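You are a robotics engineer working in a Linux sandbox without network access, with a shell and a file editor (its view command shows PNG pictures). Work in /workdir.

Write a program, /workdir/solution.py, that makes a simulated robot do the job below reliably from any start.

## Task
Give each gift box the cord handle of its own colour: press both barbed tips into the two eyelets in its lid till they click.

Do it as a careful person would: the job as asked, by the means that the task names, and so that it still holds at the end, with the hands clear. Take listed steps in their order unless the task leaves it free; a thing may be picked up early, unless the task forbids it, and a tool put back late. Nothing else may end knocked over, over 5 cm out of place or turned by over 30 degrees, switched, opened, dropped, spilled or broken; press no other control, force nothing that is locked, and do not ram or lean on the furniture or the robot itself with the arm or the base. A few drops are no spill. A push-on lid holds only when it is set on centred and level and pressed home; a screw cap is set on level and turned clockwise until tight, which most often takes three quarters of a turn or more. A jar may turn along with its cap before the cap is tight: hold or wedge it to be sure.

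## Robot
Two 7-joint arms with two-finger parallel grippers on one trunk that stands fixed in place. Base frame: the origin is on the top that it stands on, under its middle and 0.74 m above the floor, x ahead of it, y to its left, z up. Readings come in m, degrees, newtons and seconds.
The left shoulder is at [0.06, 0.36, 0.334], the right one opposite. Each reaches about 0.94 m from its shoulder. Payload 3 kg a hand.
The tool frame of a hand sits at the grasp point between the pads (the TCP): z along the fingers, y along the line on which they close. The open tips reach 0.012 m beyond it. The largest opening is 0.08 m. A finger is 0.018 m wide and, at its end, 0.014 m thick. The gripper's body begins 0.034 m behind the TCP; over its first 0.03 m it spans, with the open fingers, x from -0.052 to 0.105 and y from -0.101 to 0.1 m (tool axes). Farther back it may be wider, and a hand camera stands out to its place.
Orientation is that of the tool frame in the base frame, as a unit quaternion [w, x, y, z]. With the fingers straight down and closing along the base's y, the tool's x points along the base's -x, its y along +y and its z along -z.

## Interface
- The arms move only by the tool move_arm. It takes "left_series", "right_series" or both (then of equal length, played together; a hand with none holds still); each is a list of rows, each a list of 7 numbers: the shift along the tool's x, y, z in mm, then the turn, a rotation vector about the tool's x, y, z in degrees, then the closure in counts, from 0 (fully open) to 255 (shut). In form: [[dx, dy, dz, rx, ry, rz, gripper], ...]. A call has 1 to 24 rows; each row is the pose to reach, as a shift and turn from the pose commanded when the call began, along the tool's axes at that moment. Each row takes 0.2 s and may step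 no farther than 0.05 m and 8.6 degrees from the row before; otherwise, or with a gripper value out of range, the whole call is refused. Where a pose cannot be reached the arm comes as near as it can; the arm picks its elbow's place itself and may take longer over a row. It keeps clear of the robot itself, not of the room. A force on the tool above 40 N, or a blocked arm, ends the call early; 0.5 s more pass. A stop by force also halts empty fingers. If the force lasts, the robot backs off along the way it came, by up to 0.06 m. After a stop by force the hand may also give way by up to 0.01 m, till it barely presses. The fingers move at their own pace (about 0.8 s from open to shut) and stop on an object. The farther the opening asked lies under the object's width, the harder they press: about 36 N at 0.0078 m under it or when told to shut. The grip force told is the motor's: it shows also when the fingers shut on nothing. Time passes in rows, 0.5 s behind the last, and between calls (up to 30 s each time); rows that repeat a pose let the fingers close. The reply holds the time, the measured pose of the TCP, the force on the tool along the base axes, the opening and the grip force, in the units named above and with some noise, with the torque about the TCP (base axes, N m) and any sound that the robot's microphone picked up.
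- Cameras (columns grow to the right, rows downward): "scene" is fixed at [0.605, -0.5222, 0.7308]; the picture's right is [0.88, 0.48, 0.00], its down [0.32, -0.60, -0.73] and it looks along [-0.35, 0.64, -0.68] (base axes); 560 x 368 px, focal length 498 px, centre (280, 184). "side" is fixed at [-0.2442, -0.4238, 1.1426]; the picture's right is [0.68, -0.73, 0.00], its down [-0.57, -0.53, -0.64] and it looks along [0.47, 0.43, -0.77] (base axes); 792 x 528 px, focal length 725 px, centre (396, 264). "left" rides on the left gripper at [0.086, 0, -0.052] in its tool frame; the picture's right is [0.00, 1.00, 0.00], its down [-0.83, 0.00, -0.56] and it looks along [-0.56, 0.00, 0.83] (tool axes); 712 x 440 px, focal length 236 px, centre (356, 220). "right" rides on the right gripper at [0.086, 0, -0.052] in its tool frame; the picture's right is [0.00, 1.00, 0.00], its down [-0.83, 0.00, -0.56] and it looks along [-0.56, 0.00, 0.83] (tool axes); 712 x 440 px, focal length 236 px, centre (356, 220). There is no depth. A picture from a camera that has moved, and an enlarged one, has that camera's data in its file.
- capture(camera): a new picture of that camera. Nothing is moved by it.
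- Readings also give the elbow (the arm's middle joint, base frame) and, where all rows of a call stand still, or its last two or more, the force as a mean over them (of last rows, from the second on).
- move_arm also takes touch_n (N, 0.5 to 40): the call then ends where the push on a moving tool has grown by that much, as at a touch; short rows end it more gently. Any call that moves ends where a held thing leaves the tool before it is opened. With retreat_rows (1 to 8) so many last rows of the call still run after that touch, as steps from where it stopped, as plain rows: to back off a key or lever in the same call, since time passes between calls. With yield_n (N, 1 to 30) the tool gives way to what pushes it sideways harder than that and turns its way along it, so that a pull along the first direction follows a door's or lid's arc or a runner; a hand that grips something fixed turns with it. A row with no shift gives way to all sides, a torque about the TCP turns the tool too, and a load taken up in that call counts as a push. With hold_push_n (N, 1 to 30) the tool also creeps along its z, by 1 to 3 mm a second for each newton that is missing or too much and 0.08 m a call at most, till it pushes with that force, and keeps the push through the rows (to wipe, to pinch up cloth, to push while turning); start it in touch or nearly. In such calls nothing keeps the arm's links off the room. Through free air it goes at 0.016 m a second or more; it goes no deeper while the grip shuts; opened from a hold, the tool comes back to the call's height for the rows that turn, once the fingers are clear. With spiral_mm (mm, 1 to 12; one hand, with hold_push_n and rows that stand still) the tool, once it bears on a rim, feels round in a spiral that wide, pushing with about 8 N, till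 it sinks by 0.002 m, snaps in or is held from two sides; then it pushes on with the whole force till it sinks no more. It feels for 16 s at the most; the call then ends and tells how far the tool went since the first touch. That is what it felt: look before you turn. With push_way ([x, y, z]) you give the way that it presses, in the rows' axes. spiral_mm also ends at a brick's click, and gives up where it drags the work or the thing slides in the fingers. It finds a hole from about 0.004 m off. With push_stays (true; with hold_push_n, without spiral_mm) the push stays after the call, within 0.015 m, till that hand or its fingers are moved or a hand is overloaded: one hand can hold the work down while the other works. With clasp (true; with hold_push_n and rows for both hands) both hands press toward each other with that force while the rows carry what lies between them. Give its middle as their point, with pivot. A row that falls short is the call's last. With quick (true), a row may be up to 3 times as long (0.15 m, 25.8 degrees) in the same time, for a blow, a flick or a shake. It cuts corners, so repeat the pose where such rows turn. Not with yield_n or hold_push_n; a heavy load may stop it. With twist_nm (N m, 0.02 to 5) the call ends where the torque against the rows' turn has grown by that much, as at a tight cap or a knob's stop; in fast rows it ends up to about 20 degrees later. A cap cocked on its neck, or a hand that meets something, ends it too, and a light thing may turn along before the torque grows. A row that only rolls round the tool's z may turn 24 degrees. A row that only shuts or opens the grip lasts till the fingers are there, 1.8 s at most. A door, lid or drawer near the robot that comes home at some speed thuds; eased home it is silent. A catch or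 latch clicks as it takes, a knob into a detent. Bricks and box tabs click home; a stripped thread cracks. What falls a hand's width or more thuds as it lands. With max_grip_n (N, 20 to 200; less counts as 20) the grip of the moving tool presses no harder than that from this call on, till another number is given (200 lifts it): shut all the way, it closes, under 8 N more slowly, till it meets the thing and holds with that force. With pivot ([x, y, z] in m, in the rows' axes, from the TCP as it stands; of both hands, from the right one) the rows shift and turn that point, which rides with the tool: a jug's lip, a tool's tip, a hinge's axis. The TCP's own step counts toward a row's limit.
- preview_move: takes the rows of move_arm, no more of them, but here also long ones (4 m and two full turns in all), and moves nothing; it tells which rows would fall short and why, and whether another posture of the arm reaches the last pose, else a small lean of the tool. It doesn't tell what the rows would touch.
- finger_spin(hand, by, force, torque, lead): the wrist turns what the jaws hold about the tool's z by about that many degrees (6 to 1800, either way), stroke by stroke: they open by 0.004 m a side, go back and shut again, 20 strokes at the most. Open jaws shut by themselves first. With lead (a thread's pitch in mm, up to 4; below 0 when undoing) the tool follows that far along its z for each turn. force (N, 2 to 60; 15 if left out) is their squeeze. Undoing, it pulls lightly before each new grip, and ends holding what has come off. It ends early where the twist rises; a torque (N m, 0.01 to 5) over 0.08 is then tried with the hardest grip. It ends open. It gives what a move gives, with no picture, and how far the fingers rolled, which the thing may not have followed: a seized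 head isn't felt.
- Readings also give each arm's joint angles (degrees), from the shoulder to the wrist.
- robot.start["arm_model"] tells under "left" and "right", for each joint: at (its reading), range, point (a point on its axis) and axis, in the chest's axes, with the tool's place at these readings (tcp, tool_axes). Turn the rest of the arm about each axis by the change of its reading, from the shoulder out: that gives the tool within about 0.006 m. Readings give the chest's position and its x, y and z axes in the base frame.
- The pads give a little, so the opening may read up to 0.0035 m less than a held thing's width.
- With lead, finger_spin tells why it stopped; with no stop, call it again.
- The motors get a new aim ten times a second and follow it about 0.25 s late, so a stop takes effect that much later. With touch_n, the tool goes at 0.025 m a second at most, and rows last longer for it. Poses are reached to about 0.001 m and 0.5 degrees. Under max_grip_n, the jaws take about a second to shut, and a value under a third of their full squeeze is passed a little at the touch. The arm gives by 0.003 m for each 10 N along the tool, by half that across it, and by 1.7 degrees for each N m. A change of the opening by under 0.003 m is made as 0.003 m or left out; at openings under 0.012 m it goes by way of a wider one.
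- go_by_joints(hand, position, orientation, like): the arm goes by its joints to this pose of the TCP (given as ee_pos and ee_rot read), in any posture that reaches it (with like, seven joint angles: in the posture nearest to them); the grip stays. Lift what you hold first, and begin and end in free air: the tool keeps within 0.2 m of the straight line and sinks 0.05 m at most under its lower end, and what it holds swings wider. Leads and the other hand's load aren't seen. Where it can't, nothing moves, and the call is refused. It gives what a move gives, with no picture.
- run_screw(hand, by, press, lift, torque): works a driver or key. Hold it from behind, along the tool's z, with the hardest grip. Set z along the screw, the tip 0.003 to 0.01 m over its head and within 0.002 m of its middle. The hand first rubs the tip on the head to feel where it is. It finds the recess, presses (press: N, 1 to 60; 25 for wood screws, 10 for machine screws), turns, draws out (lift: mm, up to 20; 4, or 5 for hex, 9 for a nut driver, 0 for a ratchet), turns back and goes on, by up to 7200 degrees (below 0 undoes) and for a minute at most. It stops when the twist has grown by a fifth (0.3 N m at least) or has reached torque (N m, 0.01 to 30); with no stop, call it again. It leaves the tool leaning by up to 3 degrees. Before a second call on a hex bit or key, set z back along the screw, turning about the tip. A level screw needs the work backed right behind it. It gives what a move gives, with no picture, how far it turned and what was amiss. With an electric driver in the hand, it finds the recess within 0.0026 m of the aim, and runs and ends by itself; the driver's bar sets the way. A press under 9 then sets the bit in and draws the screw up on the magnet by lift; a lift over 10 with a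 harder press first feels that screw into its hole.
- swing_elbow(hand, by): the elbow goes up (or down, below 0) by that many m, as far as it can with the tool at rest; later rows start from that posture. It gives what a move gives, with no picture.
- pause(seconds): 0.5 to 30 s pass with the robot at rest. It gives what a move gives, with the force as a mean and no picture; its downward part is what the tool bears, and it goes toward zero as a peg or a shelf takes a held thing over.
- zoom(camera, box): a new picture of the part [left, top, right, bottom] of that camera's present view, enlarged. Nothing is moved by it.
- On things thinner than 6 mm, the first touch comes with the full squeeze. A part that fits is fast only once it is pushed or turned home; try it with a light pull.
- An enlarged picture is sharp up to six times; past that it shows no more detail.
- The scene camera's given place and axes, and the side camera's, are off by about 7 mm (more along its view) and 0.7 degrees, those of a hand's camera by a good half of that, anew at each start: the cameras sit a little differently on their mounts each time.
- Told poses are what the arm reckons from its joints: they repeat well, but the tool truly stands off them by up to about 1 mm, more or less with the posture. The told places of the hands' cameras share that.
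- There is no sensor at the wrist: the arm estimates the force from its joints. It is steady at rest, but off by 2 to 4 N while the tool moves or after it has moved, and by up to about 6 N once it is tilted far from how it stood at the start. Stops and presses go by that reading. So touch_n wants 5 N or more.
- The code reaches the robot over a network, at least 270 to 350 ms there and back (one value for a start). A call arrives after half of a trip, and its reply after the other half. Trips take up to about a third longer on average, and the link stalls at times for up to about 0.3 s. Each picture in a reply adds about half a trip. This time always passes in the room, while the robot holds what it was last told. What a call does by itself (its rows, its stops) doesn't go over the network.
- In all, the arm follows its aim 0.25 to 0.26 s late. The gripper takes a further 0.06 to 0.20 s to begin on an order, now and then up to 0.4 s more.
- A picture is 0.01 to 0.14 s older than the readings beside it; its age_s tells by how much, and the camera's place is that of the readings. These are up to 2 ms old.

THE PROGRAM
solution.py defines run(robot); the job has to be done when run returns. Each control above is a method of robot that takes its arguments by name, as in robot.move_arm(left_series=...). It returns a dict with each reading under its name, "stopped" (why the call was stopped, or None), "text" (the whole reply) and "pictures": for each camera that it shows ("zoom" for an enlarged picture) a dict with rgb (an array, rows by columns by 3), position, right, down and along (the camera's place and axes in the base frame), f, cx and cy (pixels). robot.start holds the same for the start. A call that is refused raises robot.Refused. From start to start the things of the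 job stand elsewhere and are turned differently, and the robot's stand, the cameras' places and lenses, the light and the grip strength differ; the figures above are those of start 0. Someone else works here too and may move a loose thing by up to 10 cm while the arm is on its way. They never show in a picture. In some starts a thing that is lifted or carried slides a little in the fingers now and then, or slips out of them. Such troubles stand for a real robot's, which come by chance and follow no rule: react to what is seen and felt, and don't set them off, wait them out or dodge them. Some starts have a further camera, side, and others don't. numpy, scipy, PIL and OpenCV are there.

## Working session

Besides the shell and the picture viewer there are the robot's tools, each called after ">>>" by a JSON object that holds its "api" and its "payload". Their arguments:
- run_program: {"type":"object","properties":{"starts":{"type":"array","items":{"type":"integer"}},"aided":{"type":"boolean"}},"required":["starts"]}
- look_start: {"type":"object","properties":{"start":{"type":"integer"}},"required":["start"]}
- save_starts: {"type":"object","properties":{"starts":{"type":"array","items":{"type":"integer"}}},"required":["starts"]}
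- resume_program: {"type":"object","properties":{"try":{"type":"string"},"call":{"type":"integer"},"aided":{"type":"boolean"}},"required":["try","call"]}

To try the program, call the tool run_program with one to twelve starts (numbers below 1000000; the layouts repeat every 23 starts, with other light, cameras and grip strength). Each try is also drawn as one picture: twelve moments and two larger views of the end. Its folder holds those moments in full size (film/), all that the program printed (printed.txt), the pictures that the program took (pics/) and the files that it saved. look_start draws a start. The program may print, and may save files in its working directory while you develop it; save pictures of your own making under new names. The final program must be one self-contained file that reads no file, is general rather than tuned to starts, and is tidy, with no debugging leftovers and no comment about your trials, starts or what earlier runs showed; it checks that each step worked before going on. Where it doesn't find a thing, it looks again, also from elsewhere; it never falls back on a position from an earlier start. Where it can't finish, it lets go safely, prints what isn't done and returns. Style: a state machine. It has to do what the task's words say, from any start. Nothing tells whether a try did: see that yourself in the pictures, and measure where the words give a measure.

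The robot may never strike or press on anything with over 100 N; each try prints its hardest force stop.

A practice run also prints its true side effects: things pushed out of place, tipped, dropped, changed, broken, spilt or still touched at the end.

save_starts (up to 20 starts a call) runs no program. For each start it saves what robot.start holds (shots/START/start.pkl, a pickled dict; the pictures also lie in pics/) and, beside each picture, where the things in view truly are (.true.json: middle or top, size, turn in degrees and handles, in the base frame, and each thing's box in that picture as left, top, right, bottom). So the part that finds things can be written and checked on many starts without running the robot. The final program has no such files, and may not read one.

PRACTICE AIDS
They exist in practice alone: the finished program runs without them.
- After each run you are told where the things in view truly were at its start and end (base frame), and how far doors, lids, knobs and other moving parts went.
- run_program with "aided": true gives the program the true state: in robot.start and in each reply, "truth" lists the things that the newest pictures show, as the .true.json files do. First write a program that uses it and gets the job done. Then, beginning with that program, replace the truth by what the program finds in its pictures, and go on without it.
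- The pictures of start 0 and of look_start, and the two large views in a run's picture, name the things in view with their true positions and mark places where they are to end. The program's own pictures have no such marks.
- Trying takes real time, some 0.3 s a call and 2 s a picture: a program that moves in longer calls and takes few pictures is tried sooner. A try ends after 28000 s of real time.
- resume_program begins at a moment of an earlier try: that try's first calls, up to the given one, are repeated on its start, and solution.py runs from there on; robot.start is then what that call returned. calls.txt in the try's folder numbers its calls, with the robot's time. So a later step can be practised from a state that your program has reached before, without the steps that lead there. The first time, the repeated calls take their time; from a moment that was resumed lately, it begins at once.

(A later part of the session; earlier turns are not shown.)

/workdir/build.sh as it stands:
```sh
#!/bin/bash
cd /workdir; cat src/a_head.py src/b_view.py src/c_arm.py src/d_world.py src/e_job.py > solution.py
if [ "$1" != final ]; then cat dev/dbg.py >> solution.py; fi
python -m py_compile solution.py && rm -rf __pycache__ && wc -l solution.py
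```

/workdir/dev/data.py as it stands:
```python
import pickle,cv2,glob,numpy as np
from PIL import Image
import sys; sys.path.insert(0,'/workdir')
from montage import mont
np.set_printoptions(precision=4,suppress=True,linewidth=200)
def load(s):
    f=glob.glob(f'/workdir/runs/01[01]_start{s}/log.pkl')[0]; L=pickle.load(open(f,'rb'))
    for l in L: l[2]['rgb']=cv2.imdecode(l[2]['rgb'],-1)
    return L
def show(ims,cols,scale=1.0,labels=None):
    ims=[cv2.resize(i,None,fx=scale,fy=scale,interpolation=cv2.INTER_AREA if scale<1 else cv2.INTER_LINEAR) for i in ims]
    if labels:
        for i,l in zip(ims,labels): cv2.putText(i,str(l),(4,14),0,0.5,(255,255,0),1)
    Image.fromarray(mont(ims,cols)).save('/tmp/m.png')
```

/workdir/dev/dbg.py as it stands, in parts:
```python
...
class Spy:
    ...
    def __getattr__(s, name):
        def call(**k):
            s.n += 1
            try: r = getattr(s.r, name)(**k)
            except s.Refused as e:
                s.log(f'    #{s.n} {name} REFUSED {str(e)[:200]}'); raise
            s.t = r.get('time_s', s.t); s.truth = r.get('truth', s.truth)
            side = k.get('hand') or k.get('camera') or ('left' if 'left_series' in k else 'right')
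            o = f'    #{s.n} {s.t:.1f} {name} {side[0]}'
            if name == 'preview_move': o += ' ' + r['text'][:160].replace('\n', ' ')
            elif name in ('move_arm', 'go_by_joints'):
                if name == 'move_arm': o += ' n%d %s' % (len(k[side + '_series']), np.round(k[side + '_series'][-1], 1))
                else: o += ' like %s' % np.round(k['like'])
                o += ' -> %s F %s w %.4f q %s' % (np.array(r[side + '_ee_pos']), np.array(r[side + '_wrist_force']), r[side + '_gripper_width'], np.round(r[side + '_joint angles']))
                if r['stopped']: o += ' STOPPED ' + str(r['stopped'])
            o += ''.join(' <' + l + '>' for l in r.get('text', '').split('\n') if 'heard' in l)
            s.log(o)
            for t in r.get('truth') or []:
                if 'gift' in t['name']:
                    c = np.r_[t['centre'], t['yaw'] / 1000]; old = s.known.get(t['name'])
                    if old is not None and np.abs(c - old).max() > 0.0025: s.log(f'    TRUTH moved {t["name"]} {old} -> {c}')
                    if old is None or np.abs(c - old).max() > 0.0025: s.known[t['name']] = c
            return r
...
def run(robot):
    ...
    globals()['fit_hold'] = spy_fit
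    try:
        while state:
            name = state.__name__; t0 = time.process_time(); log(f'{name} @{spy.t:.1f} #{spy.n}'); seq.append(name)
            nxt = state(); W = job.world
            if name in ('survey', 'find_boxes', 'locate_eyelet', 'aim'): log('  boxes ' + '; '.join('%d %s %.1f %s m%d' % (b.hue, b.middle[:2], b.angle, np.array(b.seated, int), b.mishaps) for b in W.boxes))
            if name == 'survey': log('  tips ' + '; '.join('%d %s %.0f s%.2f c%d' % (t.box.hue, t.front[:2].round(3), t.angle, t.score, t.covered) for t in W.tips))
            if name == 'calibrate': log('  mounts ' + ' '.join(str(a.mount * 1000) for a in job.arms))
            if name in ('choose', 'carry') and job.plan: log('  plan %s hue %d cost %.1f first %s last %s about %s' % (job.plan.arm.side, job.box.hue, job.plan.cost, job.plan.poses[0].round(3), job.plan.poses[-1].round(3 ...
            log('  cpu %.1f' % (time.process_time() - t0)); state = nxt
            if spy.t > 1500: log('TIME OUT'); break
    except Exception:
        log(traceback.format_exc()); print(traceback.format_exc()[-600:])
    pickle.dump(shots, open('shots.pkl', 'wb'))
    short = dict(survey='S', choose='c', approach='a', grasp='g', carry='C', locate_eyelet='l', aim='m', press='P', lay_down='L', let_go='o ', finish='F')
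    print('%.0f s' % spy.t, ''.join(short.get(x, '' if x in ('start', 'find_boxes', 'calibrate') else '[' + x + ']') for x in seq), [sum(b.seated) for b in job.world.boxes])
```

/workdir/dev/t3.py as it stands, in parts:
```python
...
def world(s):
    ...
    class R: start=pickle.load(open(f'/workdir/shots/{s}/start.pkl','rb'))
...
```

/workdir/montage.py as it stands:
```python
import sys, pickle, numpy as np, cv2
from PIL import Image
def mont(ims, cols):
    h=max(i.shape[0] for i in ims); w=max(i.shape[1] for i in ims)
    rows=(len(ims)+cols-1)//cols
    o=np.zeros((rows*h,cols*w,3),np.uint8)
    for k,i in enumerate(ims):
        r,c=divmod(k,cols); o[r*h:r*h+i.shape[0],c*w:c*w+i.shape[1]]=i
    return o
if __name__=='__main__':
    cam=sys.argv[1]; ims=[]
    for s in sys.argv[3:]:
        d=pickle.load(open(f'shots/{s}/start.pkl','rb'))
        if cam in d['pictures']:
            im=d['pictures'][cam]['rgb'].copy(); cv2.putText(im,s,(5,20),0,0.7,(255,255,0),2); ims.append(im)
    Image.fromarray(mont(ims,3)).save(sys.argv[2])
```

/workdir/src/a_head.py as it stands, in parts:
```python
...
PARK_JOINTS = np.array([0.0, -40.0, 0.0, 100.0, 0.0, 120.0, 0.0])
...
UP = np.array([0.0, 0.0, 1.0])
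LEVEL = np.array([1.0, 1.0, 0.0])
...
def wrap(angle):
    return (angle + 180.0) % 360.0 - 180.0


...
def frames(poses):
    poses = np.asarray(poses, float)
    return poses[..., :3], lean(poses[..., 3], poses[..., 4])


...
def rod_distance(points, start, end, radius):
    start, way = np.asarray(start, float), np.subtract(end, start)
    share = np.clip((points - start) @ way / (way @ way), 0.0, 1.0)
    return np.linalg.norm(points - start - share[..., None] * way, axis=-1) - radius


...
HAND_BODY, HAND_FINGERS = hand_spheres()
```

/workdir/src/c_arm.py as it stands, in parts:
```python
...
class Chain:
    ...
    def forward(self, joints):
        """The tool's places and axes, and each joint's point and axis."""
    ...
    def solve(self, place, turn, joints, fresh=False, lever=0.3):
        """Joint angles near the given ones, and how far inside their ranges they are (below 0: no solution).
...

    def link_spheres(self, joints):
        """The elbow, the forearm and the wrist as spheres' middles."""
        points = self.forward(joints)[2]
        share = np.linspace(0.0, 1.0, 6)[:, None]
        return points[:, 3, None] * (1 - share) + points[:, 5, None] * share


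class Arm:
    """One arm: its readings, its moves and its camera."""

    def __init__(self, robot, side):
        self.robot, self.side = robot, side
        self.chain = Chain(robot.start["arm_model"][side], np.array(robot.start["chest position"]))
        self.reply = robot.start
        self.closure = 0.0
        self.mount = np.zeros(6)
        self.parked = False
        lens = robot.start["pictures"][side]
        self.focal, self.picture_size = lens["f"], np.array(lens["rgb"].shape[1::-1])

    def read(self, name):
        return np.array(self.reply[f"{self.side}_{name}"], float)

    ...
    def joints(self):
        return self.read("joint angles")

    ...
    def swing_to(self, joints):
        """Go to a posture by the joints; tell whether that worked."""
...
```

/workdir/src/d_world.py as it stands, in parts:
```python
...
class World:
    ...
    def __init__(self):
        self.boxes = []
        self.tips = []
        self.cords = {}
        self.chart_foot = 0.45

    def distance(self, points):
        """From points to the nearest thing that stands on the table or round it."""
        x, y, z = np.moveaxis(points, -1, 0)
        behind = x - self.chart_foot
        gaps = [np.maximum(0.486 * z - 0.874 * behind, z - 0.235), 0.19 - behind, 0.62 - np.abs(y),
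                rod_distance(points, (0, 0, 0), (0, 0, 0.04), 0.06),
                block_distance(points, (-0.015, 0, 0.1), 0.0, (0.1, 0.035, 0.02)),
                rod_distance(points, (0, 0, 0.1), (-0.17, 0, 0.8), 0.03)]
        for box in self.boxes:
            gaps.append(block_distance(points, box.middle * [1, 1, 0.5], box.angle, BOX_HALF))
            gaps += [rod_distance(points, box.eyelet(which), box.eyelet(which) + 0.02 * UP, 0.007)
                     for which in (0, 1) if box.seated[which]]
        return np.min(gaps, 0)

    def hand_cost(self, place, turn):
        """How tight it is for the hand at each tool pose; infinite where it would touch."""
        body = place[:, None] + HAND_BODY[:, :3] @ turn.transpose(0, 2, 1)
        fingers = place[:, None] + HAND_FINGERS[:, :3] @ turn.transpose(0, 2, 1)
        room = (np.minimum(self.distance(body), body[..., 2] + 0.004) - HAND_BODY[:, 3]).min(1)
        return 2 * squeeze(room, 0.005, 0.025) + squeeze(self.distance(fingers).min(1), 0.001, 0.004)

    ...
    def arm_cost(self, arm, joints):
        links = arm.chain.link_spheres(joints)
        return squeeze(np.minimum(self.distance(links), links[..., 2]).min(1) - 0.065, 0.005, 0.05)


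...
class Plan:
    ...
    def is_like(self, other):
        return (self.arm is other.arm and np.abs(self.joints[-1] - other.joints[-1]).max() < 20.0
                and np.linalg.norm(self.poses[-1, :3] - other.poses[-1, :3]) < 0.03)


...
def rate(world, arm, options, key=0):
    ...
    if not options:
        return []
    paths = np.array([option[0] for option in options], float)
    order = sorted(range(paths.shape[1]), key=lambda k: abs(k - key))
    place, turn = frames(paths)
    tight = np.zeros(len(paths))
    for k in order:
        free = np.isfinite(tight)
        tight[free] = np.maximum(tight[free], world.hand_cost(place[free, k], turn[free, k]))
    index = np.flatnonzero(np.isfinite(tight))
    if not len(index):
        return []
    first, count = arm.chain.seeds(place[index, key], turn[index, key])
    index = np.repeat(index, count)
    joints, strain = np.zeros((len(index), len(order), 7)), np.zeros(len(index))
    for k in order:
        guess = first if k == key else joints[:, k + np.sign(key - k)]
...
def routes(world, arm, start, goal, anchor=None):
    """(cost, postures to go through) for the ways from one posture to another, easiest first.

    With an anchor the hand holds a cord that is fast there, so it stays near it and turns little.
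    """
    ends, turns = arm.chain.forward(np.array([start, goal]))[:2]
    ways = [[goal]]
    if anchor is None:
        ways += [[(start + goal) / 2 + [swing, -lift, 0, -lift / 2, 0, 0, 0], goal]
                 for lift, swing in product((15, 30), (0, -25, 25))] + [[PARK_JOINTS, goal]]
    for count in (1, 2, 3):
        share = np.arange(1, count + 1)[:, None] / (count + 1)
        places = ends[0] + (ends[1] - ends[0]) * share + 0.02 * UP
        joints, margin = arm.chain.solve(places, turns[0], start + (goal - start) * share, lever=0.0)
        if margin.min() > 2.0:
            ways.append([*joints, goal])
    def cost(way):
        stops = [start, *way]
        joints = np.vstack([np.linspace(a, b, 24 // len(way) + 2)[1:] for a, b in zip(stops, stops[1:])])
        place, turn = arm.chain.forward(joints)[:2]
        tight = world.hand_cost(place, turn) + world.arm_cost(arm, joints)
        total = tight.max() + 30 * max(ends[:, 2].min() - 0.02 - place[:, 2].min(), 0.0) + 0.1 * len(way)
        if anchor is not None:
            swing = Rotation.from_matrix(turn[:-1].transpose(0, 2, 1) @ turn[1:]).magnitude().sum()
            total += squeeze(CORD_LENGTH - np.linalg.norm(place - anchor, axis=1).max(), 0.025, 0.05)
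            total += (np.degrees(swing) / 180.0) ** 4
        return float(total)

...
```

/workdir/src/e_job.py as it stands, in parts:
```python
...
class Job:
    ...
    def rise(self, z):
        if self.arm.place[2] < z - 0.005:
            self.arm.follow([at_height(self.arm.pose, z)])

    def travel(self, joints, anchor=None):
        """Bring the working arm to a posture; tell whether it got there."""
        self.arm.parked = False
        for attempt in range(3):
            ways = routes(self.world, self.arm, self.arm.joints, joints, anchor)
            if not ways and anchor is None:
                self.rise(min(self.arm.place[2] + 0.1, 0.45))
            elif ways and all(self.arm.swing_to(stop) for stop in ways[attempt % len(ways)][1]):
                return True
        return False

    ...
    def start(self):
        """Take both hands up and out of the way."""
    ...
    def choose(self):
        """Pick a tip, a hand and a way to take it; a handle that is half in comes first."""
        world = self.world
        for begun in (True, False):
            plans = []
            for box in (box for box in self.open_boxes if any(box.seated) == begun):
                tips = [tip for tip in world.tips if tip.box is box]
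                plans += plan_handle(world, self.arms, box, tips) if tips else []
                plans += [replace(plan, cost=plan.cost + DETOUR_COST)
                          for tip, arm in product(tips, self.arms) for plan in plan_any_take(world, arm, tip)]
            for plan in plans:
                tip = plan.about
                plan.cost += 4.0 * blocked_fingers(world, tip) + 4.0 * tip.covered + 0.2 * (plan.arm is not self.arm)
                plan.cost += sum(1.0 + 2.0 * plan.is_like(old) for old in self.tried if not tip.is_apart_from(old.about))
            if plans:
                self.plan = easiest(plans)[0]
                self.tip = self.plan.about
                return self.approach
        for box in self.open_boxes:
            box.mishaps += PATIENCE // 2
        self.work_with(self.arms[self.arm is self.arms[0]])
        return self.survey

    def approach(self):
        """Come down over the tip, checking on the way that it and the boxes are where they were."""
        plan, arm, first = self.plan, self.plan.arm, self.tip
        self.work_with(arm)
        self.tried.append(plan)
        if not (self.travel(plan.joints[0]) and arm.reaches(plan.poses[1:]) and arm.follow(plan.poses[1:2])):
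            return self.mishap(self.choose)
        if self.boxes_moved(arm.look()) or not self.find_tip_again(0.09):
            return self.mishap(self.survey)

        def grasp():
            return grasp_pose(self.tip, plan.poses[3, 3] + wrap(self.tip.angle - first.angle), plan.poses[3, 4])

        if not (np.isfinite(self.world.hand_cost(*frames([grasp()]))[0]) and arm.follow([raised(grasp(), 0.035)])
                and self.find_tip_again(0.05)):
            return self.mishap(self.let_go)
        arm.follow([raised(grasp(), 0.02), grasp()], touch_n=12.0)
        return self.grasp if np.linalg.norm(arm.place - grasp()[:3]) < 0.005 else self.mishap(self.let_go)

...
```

```bash
cd /workdir && sed -n '/^let_go @368/,$p' runs/012_start4/log.txt | grep -vE "cpu|hold|zoom|capture" | sed 's/ n[0-9]* \[[^]]*\]//' | cut -c1-180 | head -120; grep -n -B3 -A3 "^survey" runs/012_start4/log.txt | grep -E "^[0-9]+.approach" 
```

```text
let_go @368.8 #225
    #226 370.4 move_arm l -> [0.2703 0.0003 0.0144] F [ 1.   0.5 -0.6] w 0.0275 q [ 61.  23.  -0. 150.   2.   7.  58.]
    #227 372.5 move_arm l -> [0.27   0.0004 0.2009] F [ 1.   0.1 -0.4] w 0.0275 q [ 61. -10.  -1. 152.  -0.  38.  60.]
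survey @372.5 #227
    #228 374.9 go_by_joints l like [ 41.  -7.   2. 112.  14.  90.  42.] -> [0.363  0.0006 0.422 ] F [ 0.9  0.5 -0.4] w 0.0275 q [ 44.  -7.  -0. 112.  14.  90.  42.]
  boxes -85 [0.4198 0.0937] 84.9 [1 1] m1; -26 [ 0.4321 -0.0775] 88.2 [0 0] m9; 135 [ 0.4312 -0.2325] 103.5 [1 1] m1
  tips -26 [ 0.252 -0.157] -115 s1.19 c0; -26 [0.284 0.002] 1 s1.16 c0
choose @374.9 #229
  plan left hue -26 cost 3.9 first [  0.26   -0.139   0.34   65.088 -42.   ] last [  0.26   -0.139   0.016  65.088 -42.   ] about 
approach @374.9 #229
    #230 380.8 go_by_joints l like [ 66. -10.  -4. 137.  56.  39.  87.] -> [ 0.26   -0.1395  0.3402] F [1.6 1.1 0. ] w 0.0275 q [ 64. -10.  -2. 137.  56.  39.  87.]
    #231 380.8 preview_move l every row is in reach
    #232 383.4 move_arm l -> [ 0.26   -0.1385  0.1259] F [ 1.2  2.  -0.6] w 0.0275 q [ 63.  16.   2. 135.  90.  31.  48.]
    #235 385.9 move_arm l -> [ 0.2618 -0.1368  0.0509] F [ 0.1 -0.4  0.1] w 0.0275 q [ 64.  28.   0. 130. 102.  31.  34.]
    #237 388.7 move_arm l -> [ 0.2605 -0.1378  0.0157] F [1.3 0.5 0.2] w 0.0275 q [ 64.  33.   1. 127. 105.  32.  29.]
grasp @388.7 #237
    #238 390.6 move_arm l -> [ 0.2605 -0.1377  0.0157] F [1.1 0.6 0.3] w 0.0112 q [ 64.  33.   1. 127. 104.  32.  30.]
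    #239 391.6 move_arm l -> [ 0.2601 -0.1371  0.0499] F [1.8 1.1 0.5] w 0.0112 q [ 63.  28.   1. 130. 101.  32.  34.]
carry @391.6 #240
    #241 394.8 move_arm l -> [ 0.2589 -0.1365  0.341 ] F [ 2.1  0.5 -0.4] w 0.0112 q [ 60. -11.   2. 137.  56.  41.  86.]
    #243 398.8 go_by_joints l like [ 26. -11.  39. 126.  16.  56.  82.] -> [ 0.2556 -0.1266  0.3538] F [-0.4 -1.1  0.2] w 0.0112 q [ 26. -11.  39. 126.  16.  57.  82.]
    #244 go_by_joints REFUSED it found no way there; nothing moved
    #245 401.6 go_by_joints l like [-10.   1.  86. 114. -22.  79.  77.] -> [ 0.252  -0.1174  0.3573] F [-0.4 -0.1 -0.5] w 0.0109 q [ -5.  -0.  81. 114. -21.  79.  76.]
    #246 go_by_joints REFUSED it found no way there; nothing moved
    #247 403.5 go_by_joints l like [-15.  -3.  95. 108. -43.  77.  74.] -> [ 0.2752 -0.1694  0.4459] F [-3.   0.  -0.7] w 0.0109 q [-15.  -3.  94. 108. -43.  77.  74.]
    #248 406.3 go_by_joints l like [-25.  55. 109. 132. -65.  75.  72.] -> [ 0.2488 -0.1074  0.3195] F [ 0.4 -1.  -0.3] w 0.0109 q [-26.  52. 109. 132. -63.  73.  72.]
    #249 406.3 preview_move l every row is in reach
  plan left hue -26 cost 3.5 first [  0.249  -0.107   0.32  -40.     13.325] last [  0.389  -0.079   0.144 -40.     48.325] about 0
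locate_eyelet @406.3 #249
    #253 411.9 move_arm l -> [ 0.4238 -0.1075  0.1188] F [-1.2 -0.3  0.6] w 0.0109 q [ -19.   56.   68.  131. -138.   46.  104.]
  boxes -85 [0.4198 0.0937] 84.9 [1 1] m1; -26 [ 0.4324 -0.0776] 88.1 [0 0] m9; 135 [ 0.4312 -0.2325] 103.5 [1 1] m1
aim @411.9 #253
  boxes -85 [0.4198 0.0937] 84.9 [1 1] m1; -26 [ 0.4327 -0.0772] 88.1 [0 0] m9; 135 [ 0.4312 -0.2325] 103.5 [1 1] m1
press @411.9 #255
    #256 414.2 move_arm l -> [ 0.4244 -0.108   0.095 ] F [-2.5 -0.1  0.7] w 0.0109 q [ -17.   59.   65.  130. -142.   47.  106.]
    #257 415.4 move_arm l -> [ 0.4244 -0.1075  0.0892] F [-2.4  1.9  3.7] w 0.0109 q [ -18.   61.   66.  130. -143.   48.  104.]
    #258 416.7 move_arm l -> [ 0.4242 -0.1072  0.0877] F [-2.   1.2  7.2] w 0.0109 q [ -18.   61.   66.  130. -143.   48.  105.]
    #259 417.9 move_arm l -> [ 0.4242 -0.1072  0.0855] F [-2.   1.2  8.6] w 0.0109 q [ -17.   62.   65.  130. -144.   48.  105.]
    #260 419.2 move_arm l -> [ 0.424  -0.1072  0.0843] F [-1.9  2.1 13.5] w 0.0109 q [ -17.   62.   65.  130. -144.   48.  105.]
    #261 420.4 move_arm l -> [ 0.4239 -0.1071  0.0797] F [-1.8  0.8  8.8] w 0.0109 q [ -17.   62.   65.  129. -145.   48.  105.] <heard: snap>
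    #262 421.7 move_arm l -> [ 0.424  -0.1071  0.0797] F [-1.5 -0.1  3.3] w 0.0109 q [ -17.   62.   65.  129. -144.   48.  105.]
let_go @421.7 #262
    #263 423.3 move_arm l -> [ 0.424  -0.1071  0.0786] F [-1.9 -0.8  0.8] w 0.0279 q [ -17.   62.   64.  129. -144.   48.  105.]
    #264 425.3 move_arm l -> [ 0.3902 -0.0786  0.1435] F [-1.9  0.3 -1.1] w 0.0279 q [ -28.   57.   76.  141. -137.   51.  102.]
    #265 426.6 move_arm l -> [ 0.39   -0.0782  0.2005] F [-0.8  0.2 -0.2] w 0.0279 q [ -34.   53.   85.  142. -128.   48.   98.]
survey @426.6 #265
    #266 429.2 go_by_joints l like [ -8.   3.  78. 134. -77.  71.  79.] -> [ 0.381  -0.0524  0.2947] F [-3.1 -1.   0.2] w 0.0279 q [ -4.   3.  74. 134. -77.  70.  79.]
    #267 431.3 go_by_joints l like [ 23.  -4.  39. 118. -31.  81.  61.] -> [ 0.3718 -0.0265  0.3672] F [-0.9 -2.7  0. ] w 0.0279 q [ 24.  -4.  39. 118. -31.  81.  61.]
    #268 433.4 go_by_joints l like [ 41.  -7.   2. 112.  14.  90.  42.] -> [ 0.3627 -0.0001  0.4219] F [ 1.3  1.2 -0.4] w 0.0279 q [ 42.  -7.   2. 112.  14.  90.  42.]
  boxes -85 [0.4198 0.0937] 84.9 [1 1] m1; -26 [ 0.4323 -0.0776] 88.1 [1 0] m9; 135 [ 0.4312 -0.2325] 103.5 [1 1] m1
  tips -26 [ 0.278 -0.121] 156 s1.15 c0
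choose @433.4 #269
  plan left hue -26 cost 5.5 first [  0.296  -0.128   0.14  335.967   0.   ] last [  0.296  -0.128   0.013 335.967   0.   ] about 
approach @433.4 #269
    #270 436.9 go_by_joints l like [ 64.  16.   0. 129.   0.  35.  40.] -> [ 0.2955 -0.1282  0.1397] F [ 0.6 -0.5  0.1] w 0.0279 q [ 63.  16.   1. 129.  -1.  35.  41.]
    #271 436.9 preview_move l every row is in reach
    #272 438.3 move_arm l -> [ 0.2959 -0.1286  0.1226] F [-0.4 -0.8 -0.2] w 0.0279 q [ 63.  18.   2. 129.  -0.  32.  40.]
    #275 440.9 move_arm l -> [ 0.2963 -0.128   0.0482] F [ 0.  -0.1  0.7] w 0.0279 q [ 63.  28.   1. 128.  -2.  24.  40.]
    #277 443.7 move_arm l -> [ 0.2957 -0.1282  0.0135] F [-0.3 -0.7  0.7] w 0.0279 q [ 64.  34.   0. 126.  -1.  20.  39.]
grasp @443.7 #277
    #278 445.6 move_arm l -> [ 0.2957 -0.1282  0.0134] F [-0.4 -0.7  0.7] w 0.0112 q [ 64.  34.   0. 126.  -1.  20.  39.]
    #279 446.8 move_arm l -> [ 0.2954 -0.1277  0.0501] F [ 0.3 -0.3 -0.2] w 0.0112 q [ 64.  28.   0. 128.  -0.  24.  38.]
carry @446.8 #280
    #281 448.8 move_arm l -> [ 0.2951 -0.1273  0.1298] F [-1.1 -0.9 -1. ] w 0.0112 q [ 63.  17.   1. 129.  -0.  33.  38.]
  plan left hue -26 cost 5.5 first [  0.296  -0.128   0.14  335.967   0.   ] last [  0.296  -0.128   0.013 335.967   0.   ] about Tip(box=Box(hue=np.float64(-26.5), middle=array([ 
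lay_down @448.8 #282
    #283 451.5 go_by_joints l like [ 64.  16.   0. 133.   0.  31.  64.] -> [ 0.2858 -0.1135  0.1201] F [-0.4 -1.1  0.8] w 0.0109 q [ 64.  16.   1. 133.  -0.  31.  65.]
    #284 451.5 preview_move l every row is in reach
    #285 453.2 move_arm l -> [ 0.2859 -0.1136  0.0492] F [-0.2  0.  -0.1] w 0.0109 q [ 63.  26.   1. 131.  -1.  22.  65.]
    #286 455.5 move_arm l -> [ 0.2856 -0.113   0.0147] F [-1.5 -0.5  1.2] w 0.0109 q [ 64.  32.   0. 130.  -1.  18.  66.]
let_go @455.5 #286
    #287 457.1 move_arm l -> [ 0.2856 -0.113   0.0148] F [-1.3 -0.5  1.2] w 0.0279 q [ 64.  32.   0. 130.  -1.  19.  66.]
    #288 459.2 move_arm l -> [ 0.2852 -0.1135  0.2005] F [-0.5 -0.5 -0.4] w 0.0279 q [ 63.   7.   2. 132.  -0.  42.  65.]
survey @459.2 #288
    #289 461.4 go_by_joints l like [ 41.  -7.   2. 112.  14.  90.  42.] -> [ 0.3632 -0.0001  0.422 ] F [ 0.8 -0.1 -0.7] w 0.0279 q [ 43.  -8.   1. 112.  14.  90.  42.]
  boxes -85 [0.4198 0.0937] 84.9 [1 1] m1; -26 [ 0.4323 -0.0777] 88.1 [1 0] m10; 135 [ 0.4312 -0.2325] 103.5 [1 1] m1
  tips -26 [ 0.267 -0.113] -179 s1.14 c0
choose @461.4 #290
  plan left hue -26 cost 3.1 first [  0.286  -0.113   0.14    1.017 -42.   ] last [  0.286  -0.113   0.016   1.017 -42.   ] about 
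approach @461.4 #290
    #291 465.6 go_by_joints l like [ 75.  28. -24. 113.  44.  77.  28.] -> [ 0.2863 -0.113   0.14  ] F [ 1.5 -0.2 -1.3] w 0.0279 q [ 73.  28. -21. 113.  43.  77.  29.]
    #292 465.6 preview_move l every row is in reach
    #293 467.1 move_arm l -> [ 0.2863 -0.1121  0.1258] F [ 2.6  0.4 -1.4] w 0.0279 q [ 72.  29. -20. 113.  44.  75.  28.]
    #296 469.8 move_arm l -> [ 0.2872 -0.1128  0.0506] F [ 1.4  1.1 -0.6] w 0.0279 q [ 70.  39. -17. 109.  46.  71.  23.]
    #298 472.6 move_arm l -> [ 0.2876 -0.1127  0.0162] F [2.2 0.3 0.4] w 0.0279 q [ 70.  43. -16. 108.  48.  69.  21.]
grasp @472.6 #298
    #299 474.4 move_arm l -> [ 0.2876 -0.1127  0.0164] F [2.1 0.2 0.7] w 0.0105 q [ 70.  43. -16. 108.  48.  69.  21.]
    #300 475.6 move_arm l -> [ 0.2874 -0.1124  0.0504] F [ 1.   0.6 -0.4] w 0.0105 q [ 70.  39. -17. 110.  46.  71.  23.]
carry @475.6 #301
    #302 477.6 move_arm l -> [ 0.2866 -0.113   0.1299] F [ 2.1  0.2 -2.7] w 0.0105 q [ 72.  29. -20. 112.  43.  76.  28.]
    #304 go_by_joints REFUSED it found no way there; nothing moved
    #305 481.1 go_by_joints l like [ 90.  10. -33. 139.  82.  24. -12.] -> [ 0.3553 -0.0776  0.1715] F [0.9 0.3 0.2] w 0.0105 q [ 89.   9. -32. 139.  82.  24. -12.]
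    #306 go_by_joints REFUSED it found no way there; nothing moved
    #307 483.0 go_by_joints l like [ 96.  10. -34. 138.  96.   4. -26.] -> [ 0.3773 -0.0663  0.1914] F [0.1 0.8 0.2] w 0.0105 q [ 92.  10. -30. 138.  95.   3. -25.]
    #308 484.5 go_by_joints l like [102.  22. -36. 129. 110. -16. -39.] -> [ 0.4007 -0.0537  0.1919] F [-1.2 -1.  -0.7] w 0.0105 q [104.  23. -38. 128. 115. -15. -44.]
    #309 485.9 go_by_joints l like [103.  38. -37. 118. 121. -29. -52.] -> [ 0.4233 -0.0416  0.172 ] F [-2.4 -1.2 -0.2] w 0.0105 q [101.  37. -34. 119. 117. -30. -48.]
    #310 485.9 preview_move l every row is in reach
  plan left hue -26 cost 1.6 first [ 0.423 -0.042  0.172  0.    48.163] last [ 0.379 -0.042  0.145  0.    48.163] about 1
locate_eyelet @485.9 #310
    #314 489.3 move_arm l -> [ 0.4222 -0.041   0.1198] F [-2.4 -0.5  0.9] w 0.0105 q [106.  47. -38. 118. 119. -23. -43.]
  boxes -85 [0.4198 0.0937] 84.9 [1 1] m1; -26 [ 0.4312 -0.0773] 88.1 [1 0] m10; 135 [ 0.4312 -0.2325] 103.5 [1 1] m1
aim @489.3 #314
  boxes -85 [0.4198 0.0937] 84.9 [1 1] m1; -26 [ 0.4312 -0.0775] 88.1 [1 0] m10; 135 [ 0.4312 -0.2325] 103.5 [1 1] m1
press @489.3 #316
    #317 491.6 move_arm l -> [ 0.423  -0.0419  0.0959] F [-2.4 -1.9  0.3] w 0.0105 q [106.  51. -38. 117. 119. -21. -39.]
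    #318 492.9 move_arm l -> [ 0.4224 -0.0417  0.0903] F [-2.1 -2.1  4.2] w 0.0105 q [107.  53. -38. 117. 119. -21. -38.]
    #319 494.1 move_arm l -> [ 0.4222 -0.0415  0.0874] F [-2.1 -1.8  6.3] w 0.0105 q [107.  53. -38. 117. 119. -21. -38.]
    #320 495.4 move_arm l -> [ 0.4223 -0.0416  0.0864] F [-2.6 -1.3 10. ] w 0.0105 q [107.  53. -38. 117. 119. -20. -38.]
    #321 496.6 move_arm l -> [ 0.4221 -0.0417  0.0854] F [-2.7 -1.  14.4] w 0.0105 q [106.  53. -38. 117. 116. -21. -35.]
    #322 497.8 move_arm l -> [ 0.4222 -0.0414  0.0811] F [-3.2 -0.9 12.4] w 0.0105 q [107.  54. -38. 117. 116. -20. -34.] <heard: snap>
    #323 499.1 move_arm l -> [ 0.4222 -0.0414  0.0811] F [-2.5 -1.4  4.9] w 0.0105 q [107.  54. -38. 117. 116. -20. -35.]
let_go @499.1 #323
    #324 500.7 move_arm l -> [ 0.4221 -0.0418  0.0801] F [-2.8 -1.6  0.7] w 0.0275 q [107.  54. -38. 117. 116. -20. -34.]
    #325 502.8 move_arm l -> [ 0.3774 -0.0423  0.146 ] F [-2.8 -1.  -0.3] w 0.0275 q [109.  40. -36. 122. 120. -30. -43.]
    #326 504.0 move_arm l -> [ 0.3773 -0.0421  0.1998] F [-2.  -1.3 -0.9] w 0.0275 q [112.  34. -41. 120. 127. -33. -56.]
survey @504.0 #326
  boxes -85 [0.4198 0.0937] 84.9 [1 1] m1; -26 [ 0.4312 -0.0775] 88.1 [1 1] m10; 135 [ 0.4312 -0.2325] 103.5 [1 1] m1
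  tips -26 [ 0.267 -0.113] -179 s1.14 c0
finish @504.0 #326
    #327 508.7 go_by_joints l like [  0. -40.   0. 100.   0. 120.   0.] -> [0.2988 0.3605 0.6853] F [ 0.8  0.  -1. ] w 0.0275 q [  0. -40.  -0. 100.   0. 120.   0.]
```

```bash
cd /workdir && cat > dev/sh.py <<'EOF'
import sys,pickle,cv2,numpy as np,glob
sys.path.insert(0,'/workdir/dev')
from data import show
def shots(run):
    S=pickle.load(open(glob.glob(f'/workdir/runs/{run}')[0]+'/shots.pkl','rb'))
    for s in S: s['pic']['rgb']=cv2.imdecode(s['pic']['rgb'],-1)
    return S
if __name__=='__main__':
    # sh.py run cols scale filter(expr on s)
    S=[s for s in shots(sys.argv[1]) if eval(sys.argv[4],dict(s,np=np,r=s['args'][1] if s['args'] else 0))]
    show([s['pic']['rgb'] for s in S],int(sys.argv[2]),float(sys.argv[3]),['%d %s'%(s['n'],s['state']) for s in S]); print(len(S))
EOF
python dev/sh.py 012_start4 6 0.42 "r==0.028"
```

```text
30
```

View /tmp/m.png

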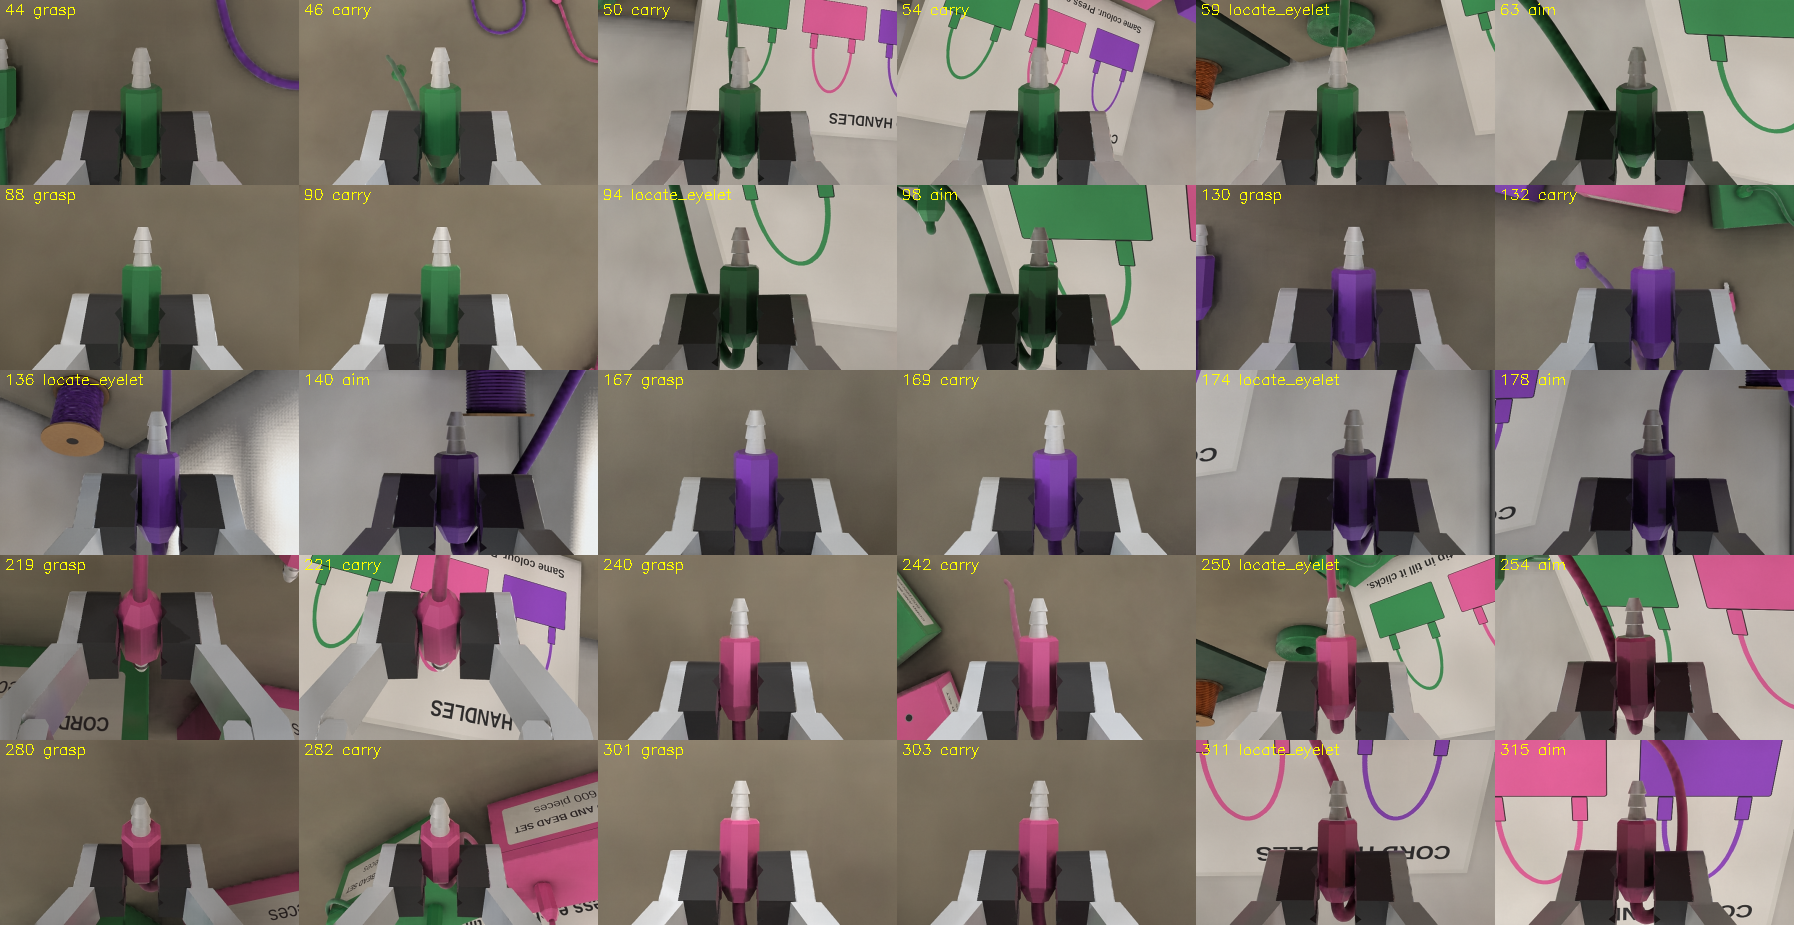

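```bash
cd /workdir && python - <<'EOF'
p='src/c_arm.py'; s=open(p).read()
old=s[s.index("    def link_spheres"):s.index("class Arm:")]
new='''    def link_spheres(self, joints):
        """The elbow, the forearm and the wrist as spheres' middles."""
        points, axes = self.forward(joints)[2:]
        share = np.linspace(0.0, 1.0, 6)[:, None]
        elbow, across = points[:, 3, None], 0.05 * axes[:, 3, None]
        forearm = elbow * (1 - share) + points[:, 5, None] * share
        return np.concatenate([elbow + across, elbow - across, forearm, points[:, 6, None]], 1)

    def parked_line(self):
        """A line through the parked arm, from its foot to its hand."""
        place, _, points, _ = self.forward(PARK_JOINTS[None])
        return [points[0, 0] * LEVEL, points[0, 0], points[0, 2], points[0, 5], place[0] + 0.05 * UP]


'''
s=s.replace(old,new)
s=s.replace('''        self.reply = robot.start
''','''        self.neighbour = [point * [1, -1, 1] for point in self.chain.parked_line()]
        self.reply = robot.start
''')
open(p,'w').write(s)

p='src/d_world.py'; s=open(p).read()
s=s.replace("self.chart_foot = 0.45","self.chart_foot = 0.52")
s=s.replace('''    def distance(self, points):
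        """From points to the nearest thing that stands on the table or round it."""''','''    def distance(self, points, arm=None):
        """From points to the nearest thing on the table or round it; for an arm, the other arm is one of them."""''')
s=s.replace("0.62 - np.abs(y)","0.56 - np.abs(y)")
s=s.replace('''        for box in self.boxes:
            gaps.append''','''        if arm is not None:
            gaps += [rod_distance(points, *ends, 0.105) for ends in zip(arm.neighbour, arm.neighbour[1:])]
        for box in self.boxes:
            gaps.append''')
s=s.replace("def hand_cost(self, place, turn):","def hand_cost(self, arm, place, turn):")
s=s.replace("np.minimum(self.distance(body),","np.minimum(self.distance(body, arm),")
s=s.replace("np.minimum(self.distance(links),","np.minimum(self.distance(links, arm),")
s=s.replace("world.hand_cost(place","world.hand_cost(arm, place")
s=s.replace('''        total = tight.max() + 30 *''','''        escape = np.argmax(np.isfinite(tight)) if cramped else 0
        total = tight[escape:].max() + 0.5 * escape + 30 *''')
s=s.replace('''    ways = [[goal]]
''','''    cramped = np.isinf(world.hand_cost(arm, ends[:1], turns[:1]) + world.arm_cost(arm, start[None]))[0]
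    ways = [[goal]]
''')
s=s.replace('''        return (self.arm is other.arm and np.abs(self.joints[-1] - other.joints[-1]).max() < 20.0
                and np.linalg.norm(self.poses[-1, :3] - other.poses[-1, :3]) < 0.03)''','''        off = np.abs(self.poses[-1] - other.poses[-1])
        return self.arm is other.arm and off[:3].max() < 0.03 and np.abs(wrap(off[3:])).max() < 12.0''')
open(p,'w').write(s)

p='src/e_job.py'; s=open(p).read()
s=s.replace("self.world.hand_cost(*frames","self.world.hand_cost(arm, *frames")
s=s.replace('''        for attempt in range(3):
            ways = routes(self.world, self.arm, self.arm.joints, joints, anchor)
            if not ways and anchor is None:
                self.rise(min(self.arm.place[2] + 0.1, 0.45))
            elif ways and all(self.arm.swing_to(stop) for stop in ways[attempt % len(ways)][1]):
                return True
        return False''','''        for attempt in range(4):
            ways = routes(self.world, self.arm, self.arm.joints, joints, anchor)
            if not ways and anchor is None:
                self.rise(min(self.arm.place[2] + 0.1, 0.45))
            elif ways and all(self.arm.swing_to(stop) for stop in ways[attempt % len(ways)][1]):
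                return True
            elif self.arm.reply.get("stopped"):
                break
        return False''')
s=s.replace("sum(1.0 + 2.0 * plan.is_like(old) for","sum(0.5 + 3.0 * plan.is_like(old) for")
open(p,'w').write(s)
p='dev/dbg.py'; s=open(p).read()
s=s.replace("job.plan.about if name == 'carry' else ''","job.plan.about if isinstance(job.plan.about, int) else ''")
s=s.replace("r['text'][:160]","r['text'][:200]")
open(p,'w').write(s)
EOF
cat > dev/t8.py <<'EOF'
from t3 import *
W,arms=world(4); a=arms[1]
def room(q):
    q=np.array([q],float); p,R=a.chain.forward(q)[:2]
    body = p[:, None] + HAND_BODY[:, :3] @ R.transpose(0, 2, 1)
    return round(float((W.distance(body,a)-HAND_BODY[:,3]).min()),3), round(float(W.distance(a.chain.link_spheres(q),a).min()-0.065),3)
for q in ([70,-40,1,159,-39,54,-86],[64,-40,1,155,-37,59,-83],[70,-30,6,152,-40,51,-87],[-26,52,109,132,-63,73,72],[-34,53,85,142,-128,48,98],[0,-40,0,100,0,120,0]): print(q,room(q))
for q,pose in (([72,15,9,102,-46,76,-65],[0.289,-0.216,0.246,197.3,-42]),([71,5,10,115,-44,74,-63],[0.271,-0.159,0.23,198.5,-42]),([98,31,-27,82,-7,68,88],[0.262,-0.317,0.254,10,25]),([101,39,-34,70,1,80,102],[0.263,-0.32,0.282,30,23])):
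    j=a.chain.solve(*frames([pose]),np.array([q],float))[0][0]; print(pose,room(j))
print(a.neighbour)
EOF
python dev/t8.py; ./build.sh
```

```text
[70, -40, 1, 159, -39, 54, -86] (0.144, -0.013)
[64, -40, 1, 155, -37, 59, -83] (0.189, -0.012)
[70, -30, 6, 152, -40, 51, -87] (0.115, 0.043)
[-26, 52, 109, 132, -63, 73, 72] (0.111, 0.101)
[-34, 53, 85, 142, -128, 48, 98] (0.117, 0.039)
[0, -40, 0, 100, 0, 120, 0] (0.098, 0.085)
[0.289, -0.216, 0.246, 197.3, -42] (-0.001, 0.037)
[0.271, -0.159, 0.23, 198.5, -42] (0.024, 0.063)
[0.262, -0.317, 0.254, 10, 25] (-0.033, -0.005)
[0.263, -0.32, 0.282, 30, 23] (-0.024, 0.005)
[array([ 0.06, -0.36,  0.  ]), array([ 0.06, -0.36,  0.33]), array([-0.14, -0.36,  0.58]), array([ 0.21, -0.36,  0.89]), array([ 0.3 , -0.36,  0.74])]
1374 solution.py
```

```bash
cd /workdir && sed -i 's/\*ends, 0.105)/*ends, 0.125)/' src/d_world.py && ./build.sh
```

```text
1374 solution.py
```

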